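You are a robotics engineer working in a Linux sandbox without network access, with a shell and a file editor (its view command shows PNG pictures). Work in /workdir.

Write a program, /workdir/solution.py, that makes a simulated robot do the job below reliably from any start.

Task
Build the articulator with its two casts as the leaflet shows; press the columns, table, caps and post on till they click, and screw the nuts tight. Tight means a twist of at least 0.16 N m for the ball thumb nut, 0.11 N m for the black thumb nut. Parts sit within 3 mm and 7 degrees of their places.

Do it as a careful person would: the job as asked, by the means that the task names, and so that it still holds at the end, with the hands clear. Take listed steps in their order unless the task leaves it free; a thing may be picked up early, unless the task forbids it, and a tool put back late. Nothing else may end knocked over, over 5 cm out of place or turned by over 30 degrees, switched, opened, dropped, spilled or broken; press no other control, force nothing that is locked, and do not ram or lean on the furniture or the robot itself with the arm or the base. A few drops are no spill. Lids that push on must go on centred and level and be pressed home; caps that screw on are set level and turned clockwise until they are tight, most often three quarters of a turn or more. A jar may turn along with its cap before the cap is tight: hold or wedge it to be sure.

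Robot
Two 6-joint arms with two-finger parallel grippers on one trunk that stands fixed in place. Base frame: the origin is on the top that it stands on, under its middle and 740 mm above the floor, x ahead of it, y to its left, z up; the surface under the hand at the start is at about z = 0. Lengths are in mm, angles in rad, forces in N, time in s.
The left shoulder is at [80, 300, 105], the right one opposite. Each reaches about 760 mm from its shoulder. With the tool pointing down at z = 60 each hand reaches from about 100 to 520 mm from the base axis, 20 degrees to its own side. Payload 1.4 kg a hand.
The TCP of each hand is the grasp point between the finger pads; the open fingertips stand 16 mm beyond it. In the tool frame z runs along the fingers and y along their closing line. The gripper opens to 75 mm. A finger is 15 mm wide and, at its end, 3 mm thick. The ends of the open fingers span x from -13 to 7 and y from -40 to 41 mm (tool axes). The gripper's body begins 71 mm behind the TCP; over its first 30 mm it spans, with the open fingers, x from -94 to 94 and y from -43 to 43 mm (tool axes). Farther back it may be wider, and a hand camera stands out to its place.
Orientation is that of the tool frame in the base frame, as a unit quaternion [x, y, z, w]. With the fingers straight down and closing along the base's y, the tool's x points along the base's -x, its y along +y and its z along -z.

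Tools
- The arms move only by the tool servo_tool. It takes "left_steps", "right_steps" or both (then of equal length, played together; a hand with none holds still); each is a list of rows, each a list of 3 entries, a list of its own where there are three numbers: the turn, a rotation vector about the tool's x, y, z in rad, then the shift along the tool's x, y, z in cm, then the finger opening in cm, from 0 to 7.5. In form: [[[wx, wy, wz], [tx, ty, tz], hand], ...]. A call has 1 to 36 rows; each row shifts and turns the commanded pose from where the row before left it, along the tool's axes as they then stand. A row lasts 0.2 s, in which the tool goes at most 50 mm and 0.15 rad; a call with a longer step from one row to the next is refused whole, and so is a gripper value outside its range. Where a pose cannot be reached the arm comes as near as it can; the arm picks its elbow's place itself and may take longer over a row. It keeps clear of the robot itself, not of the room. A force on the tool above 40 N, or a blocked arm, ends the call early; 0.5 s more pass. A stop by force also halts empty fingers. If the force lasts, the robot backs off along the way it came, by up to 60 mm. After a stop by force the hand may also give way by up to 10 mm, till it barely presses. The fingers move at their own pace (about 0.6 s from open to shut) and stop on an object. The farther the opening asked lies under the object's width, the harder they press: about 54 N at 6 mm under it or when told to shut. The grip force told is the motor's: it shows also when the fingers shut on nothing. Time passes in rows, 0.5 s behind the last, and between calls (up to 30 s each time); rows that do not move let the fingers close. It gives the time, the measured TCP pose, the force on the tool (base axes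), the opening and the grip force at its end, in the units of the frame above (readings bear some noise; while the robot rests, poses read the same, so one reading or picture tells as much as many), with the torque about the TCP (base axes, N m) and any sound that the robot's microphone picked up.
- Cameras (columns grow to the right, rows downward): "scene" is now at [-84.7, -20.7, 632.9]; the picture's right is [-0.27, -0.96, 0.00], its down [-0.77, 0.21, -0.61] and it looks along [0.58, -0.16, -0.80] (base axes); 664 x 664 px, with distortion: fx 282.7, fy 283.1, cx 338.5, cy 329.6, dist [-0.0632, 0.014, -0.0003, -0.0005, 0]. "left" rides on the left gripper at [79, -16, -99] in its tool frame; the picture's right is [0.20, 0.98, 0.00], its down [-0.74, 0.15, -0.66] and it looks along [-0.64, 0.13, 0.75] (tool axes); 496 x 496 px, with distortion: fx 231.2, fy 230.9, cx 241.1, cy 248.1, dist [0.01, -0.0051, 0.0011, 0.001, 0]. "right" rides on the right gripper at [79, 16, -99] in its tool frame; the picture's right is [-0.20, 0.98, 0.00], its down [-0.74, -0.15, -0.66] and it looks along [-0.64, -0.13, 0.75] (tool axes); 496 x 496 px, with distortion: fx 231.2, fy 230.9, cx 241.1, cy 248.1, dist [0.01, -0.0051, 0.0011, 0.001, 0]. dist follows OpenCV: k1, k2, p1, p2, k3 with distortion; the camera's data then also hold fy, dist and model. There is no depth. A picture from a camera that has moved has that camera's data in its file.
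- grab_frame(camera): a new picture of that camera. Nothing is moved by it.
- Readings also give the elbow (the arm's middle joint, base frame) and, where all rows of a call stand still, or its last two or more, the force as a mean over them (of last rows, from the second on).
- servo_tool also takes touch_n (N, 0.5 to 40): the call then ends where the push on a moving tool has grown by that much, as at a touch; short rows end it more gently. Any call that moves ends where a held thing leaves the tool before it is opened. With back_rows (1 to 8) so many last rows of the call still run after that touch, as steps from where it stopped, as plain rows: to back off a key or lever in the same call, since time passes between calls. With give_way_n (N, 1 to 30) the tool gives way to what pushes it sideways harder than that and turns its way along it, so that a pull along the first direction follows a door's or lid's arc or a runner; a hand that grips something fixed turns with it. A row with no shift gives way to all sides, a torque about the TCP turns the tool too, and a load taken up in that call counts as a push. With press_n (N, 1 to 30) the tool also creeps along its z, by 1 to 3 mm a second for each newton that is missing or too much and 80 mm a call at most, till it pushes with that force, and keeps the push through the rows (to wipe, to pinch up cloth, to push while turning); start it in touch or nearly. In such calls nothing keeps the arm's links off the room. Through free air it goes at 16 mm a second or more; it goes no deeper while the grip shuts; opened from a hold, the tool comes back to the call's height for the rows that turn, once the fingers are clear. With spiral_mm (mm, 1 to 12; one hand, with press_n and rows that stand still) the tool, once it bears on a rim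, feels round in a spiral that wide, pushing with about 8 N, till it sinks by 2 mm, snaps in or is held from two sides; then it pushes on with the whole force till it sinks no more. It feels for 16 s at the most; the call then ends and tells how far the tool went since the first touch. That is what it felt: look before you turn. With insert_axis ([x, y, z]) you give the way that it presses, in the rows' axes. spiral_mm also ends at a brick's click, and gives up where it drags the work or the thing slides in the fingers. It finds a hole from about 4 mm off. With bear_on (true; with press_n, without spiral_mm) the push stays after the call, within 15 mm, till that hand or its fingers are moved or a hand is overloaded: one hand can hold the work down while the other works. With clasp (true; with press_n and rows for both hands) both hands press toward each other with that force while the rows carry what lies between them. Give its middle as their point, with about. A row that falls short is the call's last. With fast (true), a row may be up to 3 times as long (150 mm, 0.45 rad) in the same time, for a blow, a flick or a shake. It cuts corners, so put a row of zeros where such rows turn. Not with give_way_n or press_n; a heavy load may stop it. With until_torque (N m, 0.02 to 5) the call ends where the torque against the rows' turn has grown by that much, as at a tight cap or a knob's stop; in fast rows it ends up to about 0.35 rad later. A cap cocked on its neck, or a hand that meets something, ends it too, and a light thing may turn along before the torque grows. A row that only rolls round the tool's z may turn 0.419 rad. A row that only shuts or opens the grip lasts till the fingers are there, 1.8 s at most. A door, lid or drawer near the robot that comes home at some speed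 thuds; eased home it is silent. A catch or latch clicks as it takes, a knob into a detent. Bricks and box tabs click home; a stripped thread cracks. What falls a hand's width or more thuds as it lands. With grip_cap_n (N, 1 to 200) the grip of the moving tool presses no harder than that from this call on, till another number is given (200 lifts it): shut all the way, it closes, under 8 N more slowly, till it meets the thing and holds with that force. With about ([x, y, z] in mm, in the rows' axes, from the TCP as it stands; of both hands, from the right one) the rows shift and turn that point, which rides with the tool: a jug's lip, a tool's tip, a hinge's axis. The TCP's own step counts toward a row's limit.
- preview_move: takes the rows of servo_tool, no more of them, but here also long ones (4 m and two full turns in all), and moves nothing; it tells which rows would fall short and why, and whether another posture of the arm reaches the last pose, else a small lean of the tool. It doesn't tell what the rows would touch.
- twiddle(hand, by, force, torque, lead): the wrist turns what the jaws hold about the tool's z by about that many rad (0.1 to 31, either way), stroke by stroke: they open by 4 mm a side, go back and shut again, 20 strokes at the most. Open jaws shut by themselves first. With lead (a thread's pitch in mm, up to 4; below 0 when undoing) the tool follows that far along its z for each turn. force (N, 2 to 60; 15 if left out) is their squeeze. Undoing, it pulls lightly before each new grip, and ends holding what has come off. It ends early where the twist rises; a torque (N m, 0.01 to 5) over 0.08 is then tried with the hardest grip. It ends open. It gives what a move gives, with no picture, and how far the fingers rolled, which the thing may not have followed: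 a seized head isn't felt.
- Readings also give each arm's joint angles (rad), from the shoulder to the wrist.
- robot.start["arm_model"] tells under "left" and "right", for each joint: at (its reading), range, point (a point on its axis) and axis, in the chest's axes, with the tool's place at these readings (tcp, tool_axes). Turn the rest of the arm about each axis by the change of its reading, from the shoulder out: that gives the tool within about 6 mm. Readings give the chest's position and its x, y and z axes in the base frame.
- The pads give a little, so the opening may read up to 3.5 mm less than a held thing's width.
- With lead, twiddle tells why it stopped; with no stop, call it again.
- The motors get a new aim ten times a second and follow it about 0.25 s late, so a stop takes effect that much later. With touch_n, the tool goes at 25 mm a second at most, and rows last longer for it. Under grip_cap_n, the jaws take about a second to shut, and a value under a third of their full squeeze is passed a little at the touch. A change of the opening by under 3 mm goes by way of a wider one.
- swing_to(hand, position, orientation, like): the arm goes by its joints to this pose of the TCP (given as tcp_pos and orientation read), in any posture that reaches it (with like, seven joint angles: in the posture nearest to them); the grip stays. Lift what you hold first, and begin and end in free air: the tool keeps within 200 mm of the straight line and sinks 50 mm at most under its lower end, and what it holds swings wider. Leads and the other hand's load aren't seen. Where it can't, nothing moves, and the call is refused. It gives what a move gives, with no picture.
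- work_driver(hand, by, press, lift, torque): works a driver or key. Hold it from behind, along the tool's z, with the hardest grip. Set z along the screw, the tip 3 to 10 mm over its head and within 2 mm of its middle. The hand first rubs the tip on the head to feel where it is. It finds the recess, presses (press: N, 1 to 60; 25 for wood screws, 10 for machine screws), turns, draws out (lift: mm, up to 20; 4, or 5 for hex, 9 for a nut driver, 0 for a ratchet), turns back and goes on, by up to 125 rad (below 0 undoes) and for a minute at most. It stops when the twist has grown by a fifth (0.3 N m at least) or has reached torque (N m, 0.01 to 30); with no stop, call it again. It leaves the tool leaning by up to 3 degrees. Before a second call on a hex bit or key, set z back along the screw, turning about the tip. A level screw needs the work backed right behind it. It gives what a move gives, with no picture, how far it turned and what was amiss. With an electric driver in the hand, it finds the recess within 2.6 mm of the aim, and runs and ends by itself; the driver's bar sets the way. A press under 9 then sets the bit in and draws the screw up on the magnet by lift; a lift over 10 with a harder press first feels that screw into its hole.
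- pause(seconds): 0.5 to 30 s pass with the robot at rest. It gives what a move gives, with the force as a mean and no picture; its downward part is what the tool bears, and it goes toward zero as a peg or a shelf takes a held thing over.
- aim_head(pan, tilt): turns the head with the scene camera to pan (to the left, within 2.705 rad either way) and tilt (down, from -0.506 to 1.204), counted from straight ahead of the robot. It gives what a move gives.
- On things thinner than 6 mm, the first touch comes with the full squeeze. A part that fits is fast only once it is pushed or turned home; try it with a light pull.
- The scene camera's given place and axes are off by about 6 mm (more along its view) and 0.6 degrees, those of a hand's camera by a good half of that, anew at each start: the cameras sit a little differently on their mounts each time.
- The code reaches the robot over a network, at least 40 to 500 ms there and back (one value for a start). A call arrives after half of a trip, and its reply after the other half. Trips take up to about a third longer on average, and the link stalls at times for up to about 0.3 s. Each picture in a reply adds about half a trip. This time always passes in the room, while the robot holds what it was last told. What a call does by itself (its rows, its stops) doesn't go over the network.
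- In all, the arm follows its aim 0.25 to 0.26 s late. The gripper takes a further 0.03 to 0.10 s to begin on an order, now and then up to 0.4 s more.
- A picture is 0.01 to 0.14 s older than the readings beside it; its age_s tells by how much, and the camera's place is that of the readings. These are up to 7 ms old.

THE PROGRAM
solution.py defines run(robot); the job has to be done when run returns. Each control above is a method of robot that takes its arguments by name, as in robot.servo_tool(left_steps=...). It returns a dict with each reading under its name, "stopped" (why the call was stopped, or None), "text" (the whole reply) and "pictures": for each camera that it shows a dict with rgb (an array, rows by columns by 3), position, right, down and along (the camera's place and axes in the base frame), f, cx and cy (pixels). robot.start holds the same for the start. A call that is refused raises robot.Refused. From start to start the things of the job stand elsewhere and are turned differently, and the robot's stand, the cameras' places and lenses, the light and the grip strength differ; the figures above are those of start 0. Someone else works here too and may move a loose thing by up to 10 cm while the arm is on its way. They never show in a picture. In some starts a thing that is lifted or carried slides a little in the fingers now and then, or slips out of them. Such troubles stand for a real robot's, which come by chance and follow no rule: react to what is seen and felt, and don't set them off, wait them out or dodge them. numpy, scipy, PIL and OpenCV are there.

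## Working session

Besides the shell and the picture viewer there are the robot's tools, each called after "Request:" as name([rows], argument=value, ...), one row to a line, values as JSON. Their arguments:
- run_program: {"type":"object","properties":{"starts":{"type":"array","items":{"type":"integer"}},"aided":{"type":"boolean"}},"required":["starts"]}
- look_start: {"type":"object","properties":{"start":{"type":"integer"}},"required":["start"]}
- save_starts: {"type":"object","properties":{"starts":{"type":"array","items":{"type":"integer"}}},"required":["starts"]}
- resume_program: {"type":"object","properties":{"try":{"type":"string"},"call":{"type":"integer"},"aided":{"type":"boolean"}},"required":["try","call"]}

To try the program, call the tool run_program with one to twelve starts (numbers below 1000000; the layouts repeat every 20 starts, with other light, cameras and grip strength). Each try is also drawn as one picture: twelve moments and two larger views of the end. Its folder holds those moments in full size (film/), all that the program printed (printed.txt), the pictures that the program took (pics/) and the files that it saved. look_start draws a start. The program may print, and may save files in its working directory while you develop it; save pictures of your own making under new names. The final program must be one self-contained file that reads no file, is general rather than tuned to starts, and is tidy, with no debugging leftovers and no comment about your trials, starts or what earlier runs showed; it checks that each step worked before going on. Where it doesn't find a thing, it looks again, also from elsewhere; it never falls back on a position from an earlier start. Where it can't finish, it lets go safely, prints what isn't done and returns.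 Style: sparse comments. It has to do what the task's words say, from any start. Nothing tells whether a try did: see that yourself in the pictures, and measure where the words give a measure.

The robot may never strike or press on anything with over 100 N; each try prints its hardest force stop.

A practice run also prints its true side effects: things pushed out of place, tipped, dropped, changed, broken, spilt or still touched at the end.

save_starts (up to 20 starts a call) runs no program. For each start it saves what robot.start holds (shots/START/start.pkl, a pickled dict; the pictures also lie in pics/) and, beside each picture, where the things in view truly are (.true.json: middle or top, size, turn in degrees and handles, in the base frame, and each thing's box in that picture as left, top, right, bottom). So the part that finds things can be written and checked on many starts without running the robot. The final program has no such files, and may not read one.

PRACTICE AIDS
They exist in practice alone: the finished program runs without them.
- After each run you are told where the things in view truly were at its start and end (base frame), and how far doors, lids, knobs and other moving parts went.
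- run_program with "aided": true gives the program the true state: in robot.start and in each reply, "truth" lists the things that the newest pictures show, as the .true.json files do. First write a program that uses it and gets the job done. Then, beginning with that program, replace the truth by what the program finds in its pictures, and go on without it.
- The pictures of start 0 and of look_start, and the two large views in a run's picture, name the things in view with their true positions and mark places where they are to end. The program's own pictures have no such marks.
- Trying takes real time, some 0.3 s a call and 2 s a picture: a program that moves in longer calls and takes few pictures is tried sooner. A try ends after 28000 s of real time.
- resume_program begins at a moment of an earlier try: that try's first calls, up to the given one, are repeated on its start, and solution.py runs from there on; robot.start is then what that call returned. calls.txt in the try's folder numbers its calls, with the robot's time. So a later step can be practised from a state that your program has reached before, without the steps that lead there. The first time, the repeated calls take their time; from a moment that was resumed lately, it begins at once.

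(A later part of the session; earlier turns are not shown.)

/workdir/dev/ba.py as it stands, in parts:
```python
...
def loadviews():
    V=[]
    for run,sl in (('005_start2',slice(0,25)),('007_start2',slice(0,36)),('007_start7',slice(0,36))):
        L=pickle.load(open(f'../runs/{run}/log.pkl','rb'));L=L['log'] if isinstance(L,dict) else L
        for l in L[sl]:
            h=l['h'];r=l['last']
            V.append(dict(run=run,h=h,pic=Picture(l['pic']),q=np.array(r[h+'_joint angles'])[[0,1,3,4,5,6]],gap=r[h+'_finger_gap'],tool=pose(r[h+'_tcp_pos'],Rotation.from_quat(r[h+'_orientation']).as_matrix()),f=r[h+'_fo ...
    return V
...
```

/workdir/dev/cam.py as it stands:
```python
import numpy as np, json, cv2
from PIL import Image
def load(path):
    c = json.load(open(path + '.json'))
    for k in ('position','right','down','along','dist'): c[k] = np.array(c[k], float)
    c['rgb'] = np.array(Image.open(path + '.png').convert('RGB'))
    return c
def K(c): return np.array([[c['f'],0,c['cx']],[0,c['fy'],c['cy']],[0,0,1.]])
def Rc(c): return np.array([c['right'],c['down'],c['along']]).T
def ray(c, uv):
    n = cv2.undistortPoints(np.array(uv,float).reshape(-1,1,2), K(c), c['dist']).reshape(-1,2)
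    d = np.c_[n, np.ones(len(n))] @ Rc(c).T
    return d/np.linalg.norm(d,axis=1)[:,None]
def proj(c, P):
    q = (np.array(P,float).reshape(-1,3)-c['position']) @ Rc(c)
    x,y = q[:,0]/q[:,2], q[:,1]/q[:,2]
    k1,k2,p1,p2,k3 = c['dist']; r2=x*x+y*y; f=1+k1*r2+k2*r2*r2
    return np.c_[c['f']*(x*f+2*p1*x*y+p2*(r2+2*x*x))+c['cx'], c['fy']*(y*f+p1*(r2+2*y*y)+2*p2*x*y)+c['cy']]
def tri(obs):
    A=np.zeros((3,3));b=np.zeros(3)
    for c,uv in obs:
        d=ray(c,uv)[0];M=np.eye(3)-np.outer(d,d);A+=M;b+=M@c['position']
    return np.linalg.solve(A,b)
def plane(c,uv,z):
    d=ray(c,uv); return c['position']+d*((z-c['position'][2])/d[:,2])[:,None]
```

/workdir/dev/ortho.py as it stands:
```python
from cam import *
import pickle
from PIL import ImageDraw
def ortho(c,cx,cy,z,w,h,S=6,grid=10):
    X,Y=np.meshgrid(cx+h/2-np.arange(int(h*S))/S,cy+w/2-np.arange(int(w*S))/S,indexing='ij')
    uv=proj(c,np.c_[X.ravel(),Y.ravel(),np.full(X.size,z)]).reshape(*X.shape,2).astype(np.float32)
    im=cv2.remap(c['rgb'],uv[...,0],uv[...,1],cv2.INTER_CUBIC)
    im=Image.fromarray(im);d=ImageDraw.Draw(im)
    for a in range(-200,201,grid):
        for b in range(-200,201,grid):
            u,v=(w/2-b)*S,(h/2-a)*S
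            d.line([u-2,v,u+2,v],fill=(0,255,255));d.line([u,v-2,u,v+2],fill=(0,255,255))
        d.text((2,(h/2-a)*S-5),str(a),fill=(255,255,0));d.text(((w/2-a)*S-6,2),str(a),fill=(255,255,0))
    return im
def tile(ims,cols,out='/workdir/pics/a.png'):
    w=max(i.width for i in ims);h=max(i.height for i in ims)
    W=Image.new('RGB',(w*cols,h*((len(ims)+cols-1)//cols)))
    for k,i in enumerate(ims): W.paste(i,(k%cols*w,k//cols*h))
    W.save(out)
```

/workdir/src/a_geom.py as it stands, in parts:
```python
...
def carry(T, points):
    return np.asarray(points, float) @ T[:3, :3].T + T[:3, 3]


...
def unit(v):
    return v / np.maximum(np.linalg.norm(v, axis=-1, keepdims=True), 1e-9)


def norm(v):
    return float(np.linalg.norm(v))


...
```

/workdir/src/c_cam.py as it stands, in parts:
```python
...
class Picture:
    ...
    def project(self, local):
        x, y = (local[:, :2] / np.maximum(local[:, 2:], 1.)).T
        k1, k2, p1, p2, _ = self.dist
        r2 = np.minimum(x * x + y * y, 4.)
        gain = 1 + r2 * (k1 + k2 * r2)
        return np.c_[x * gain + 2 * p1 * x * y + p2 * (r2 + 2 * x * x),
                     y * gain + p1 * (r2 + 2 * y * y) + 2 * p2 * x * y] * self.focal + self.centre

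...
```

```bash
cd /workdir/dev; cat > t3.py <<'E'
from ba import *
from ortho import tile
from PIL import ImageDraw
V=loadviews();Cs=pickle.load(open('C.pkl','rb'));X=np.load('X.npy')
def ortho(v,C,cx,cy,z,w,h,S=7):
    A,B=np.meshgrid(cx+h/2-np.arange(int(h*S))/S,cy+w/2-np.arange(int(w*S))/S,indexing='ij')
    uv=v['pic'].project(carry(inv(C),np.c_[A.ravel(),B.ravel(),np.full(A.size,z)])).reshape(*A.shape,2).astype(np.float32)
    im=Image.fromarray(cv2.remap((255*(v['pic'].rgb/255.)**.7).astype(np.uint8),uv[...,0],uv[...,1],cv2.INTER_CUBIC));d=ImageDraw.Draw(im)
    for a in range(-200,201,10):
        for b in range(-200,201,10):
            u,t=(w/2-b)*S,(h/2-a)*S;d.line([u-2,t,u+2,t],fill=(0,255,255));d.line([u,t-2,u,t+2],fill=(0,255,255))
        d.text((2,(h/2-a)*S-5),str(a),fill=(255,255,0));d.text(((w/2-a)*S-6,2),str(a),fill=(255,255,0))
    d.text((30,h*S-14),str((C[:3,3]-[cx,cy,z]).round()),fill=(255,255,255))
    return im
def best(p,n,key=None):
    out=[]
    for j,(v,C) in enumerate(zip(V,Cs)):
        L=carry(inv(C),[p]);uv=v['pic'].project(L)[0]
        if L[0,2]>30 and 50<uv[0]<446 and 30<uv[1]<260: out.append((norm(L) if key is None else key(C[:3,3]-p),j))
    return [j for _,j in sorted(out)[:n]]
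if __name__=='__main__':
    ims=[]
    for k,z in ((15,19),(13,48)):
        p=np.r_[X[k,:2],z]
        for j in best(p,2)+best(p,1,lambda d:np.hypot(*d[:2])/d[2]): ims.append(ortho(V[j],Cs[j],*p,84,72))
    tile(ims,3)
E
python3 t3.py
```

```text
(no output)
```

View /workdir/pics/a.png

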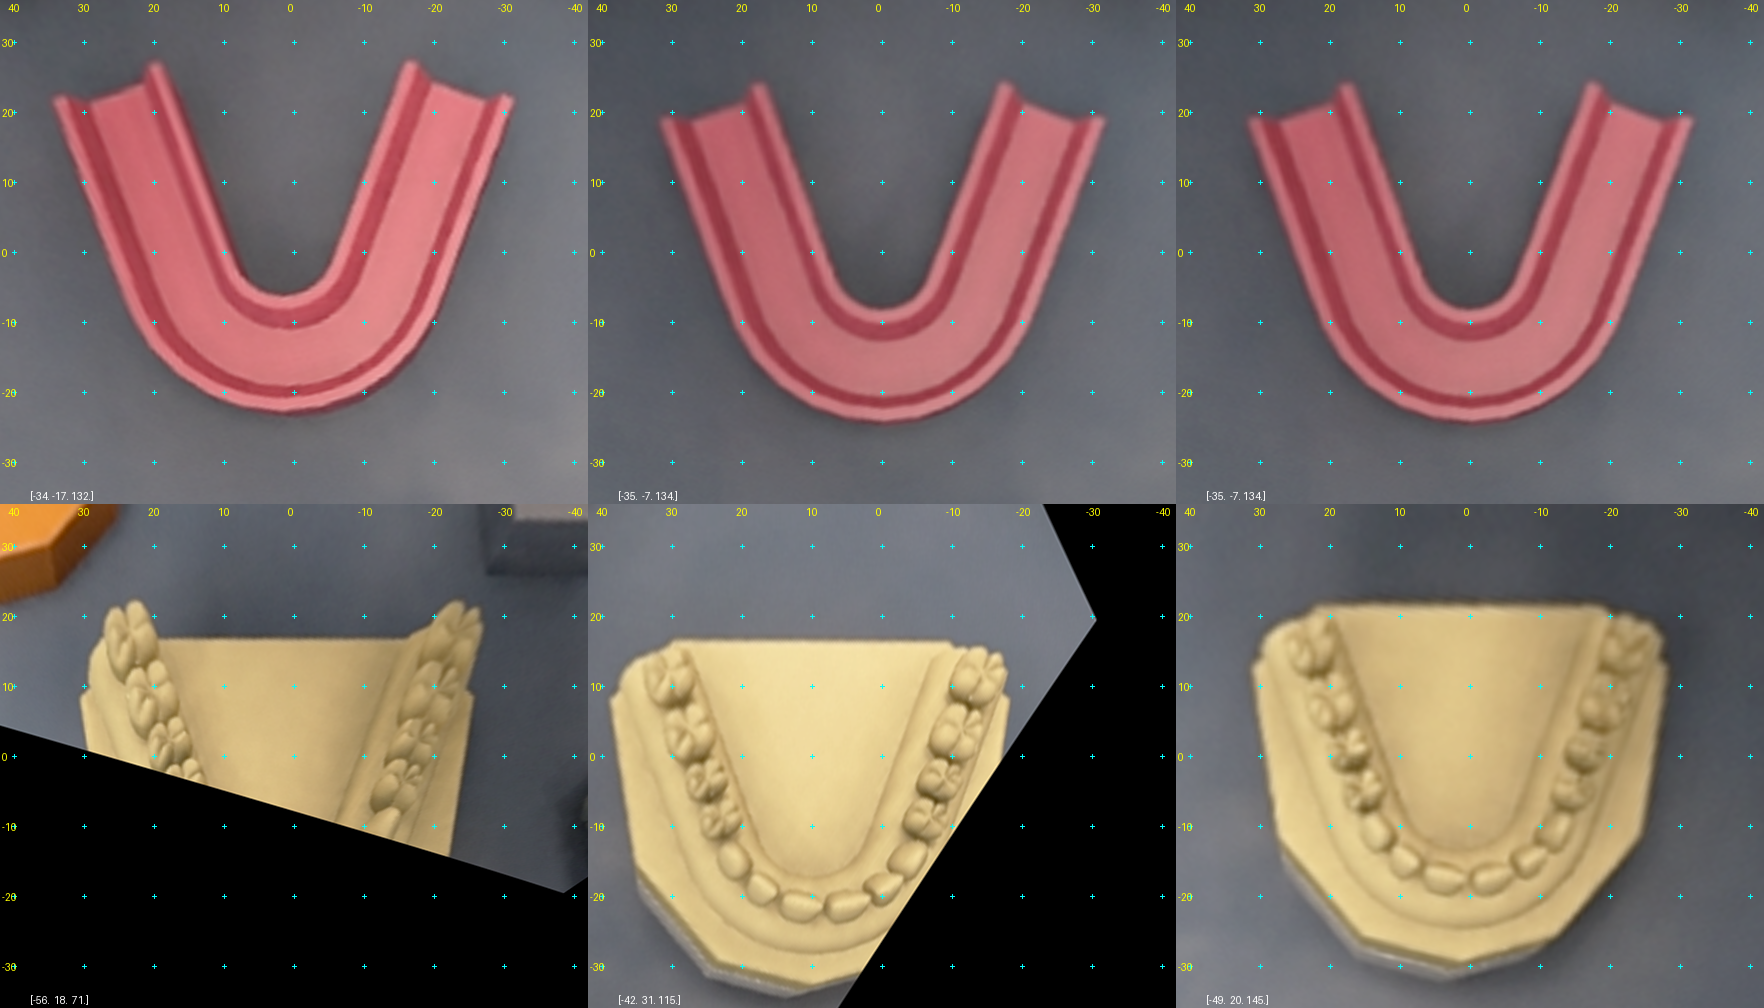

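```bash
cd /workdir/dev; cat > t4.py <<'E'
from t3 import *
st=pickle.load(open('../shots/2/start.pkl','rb'))
print({k:v for k,v in st.items() if k.startswith('right') or k.startswith('head') or k.startswith('chest')});print({k:v for k,v in st['pictures']['right'].items() if k!='rgb'});print(st['arm_model']['right']['range'],st['arm_model']['left']['range'])
def side(v,C,p,w,h,S=7):
    d=unit(np.r_[(p-C[:3,3])[:2],0]);r=np.cross(d,UP)
    A,B=np.meshgrid(h/2-np.arange(int(h*S))/S,np.arange(int(w*S))/S-w/2,indexing='ij')
    uv=v['pic'].project(carry(inv(C),p+A.reshape(-1,1)*UP+B.reshape(-1,1)*r)).reshape(*A.shape,2).astype(np.float32)
    im=Image.fromarray(cv2.remap((255*(v['pic'].rgb/255.)**.7).astype(np.uint8),uv[...,0],uv[...,1],cv2.INTER_CUBIC));dr=ImageDraw.Draw(im)
    for z in range(0,200,5):
        t=(h/2+p[2]-8-z)*S;dr.text((2,t-5),str(z),fill=(255,255,0))
        for b in range(-15,16,5): u=(w/2+b)*S;dr.line([u-1,t,u+1,t],fill=(0,255,255))
    dr.text((30,4),str((C[:3,3]-p).round()),fill=(255,255,255));return im
p=np.array([415,-250,88.]);out=[]
for j,(v,C) in enumerate(zip(V,Cs)):
    L=carry(inv(C),[p+UP*45]);uv=v['pic'].project(L)[0]
    if L[0,2]>30 and 20<uv[0]<476 and 10<uv[1]<330: out.append((norm(L),j))
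tile([side(V[j],Cs[j],p,40,120) for _,j in sorted(out)[:6]],6)
E
python3 t4.py
```

```text
{'right_tcp_pos': [389.1, -218.6, 130.9], 'right_orientation': [-0.003, 1.0, 0.004, 0.002], 'right_force': [-0.9, 0.2, -0.2], 'right_moment': [-0.03, 0.07, -0.01], 'right_finger_gap': 75.2, 'right_gripper_force': 0.1, 'right_joint angles': [0.211, 0.428, 0.0, 1.278, 1.429, 1.564, 0.206], 'right_elbow': [187.7, -273.7, 344.0], 'chest position': [-0.1, -0.1, 105.1], 'chest axes': [[1.0, 0.0, 0.0], [0.0, 1.0, 0.0], [0.0, 0.0, 1.0]], 'head pan, tilt': [-0.213, 1.086]}
{'position': array([ 309.9, -203.6,  229.9]), 'right': array([0.2 , 0.98, 0.01]), 'down': array([ 0.74, -0.15,  0.66]), 'along': array([ 0.65, -0.12, -0.75]), 'f': 231.2, 'cx': 241.1, 'cy': 248.1, 'fy': 230.9, 'dist': array([ 0.01, -0.01,  0.  ,  0.  ,  0.  ]), 'model': 'radial', 'age_s': 0.031}
[[-2.58309, 3.01942], [-1.53589, 2.05949], [0.0, 0.0], [0.03491, 3.05433], [-1.53589, 1.53589], [0.03491, 3.10669], [-2.05949, 2.05949]] [[-2.58309, 3.01942], [-1.53589, 2.05949], [0.0, 0.0], [0.03491, 3.05433], [-1.53589, 1.53589], [0.03491, 3.10669], [-2.05949, 2.05949]]
```

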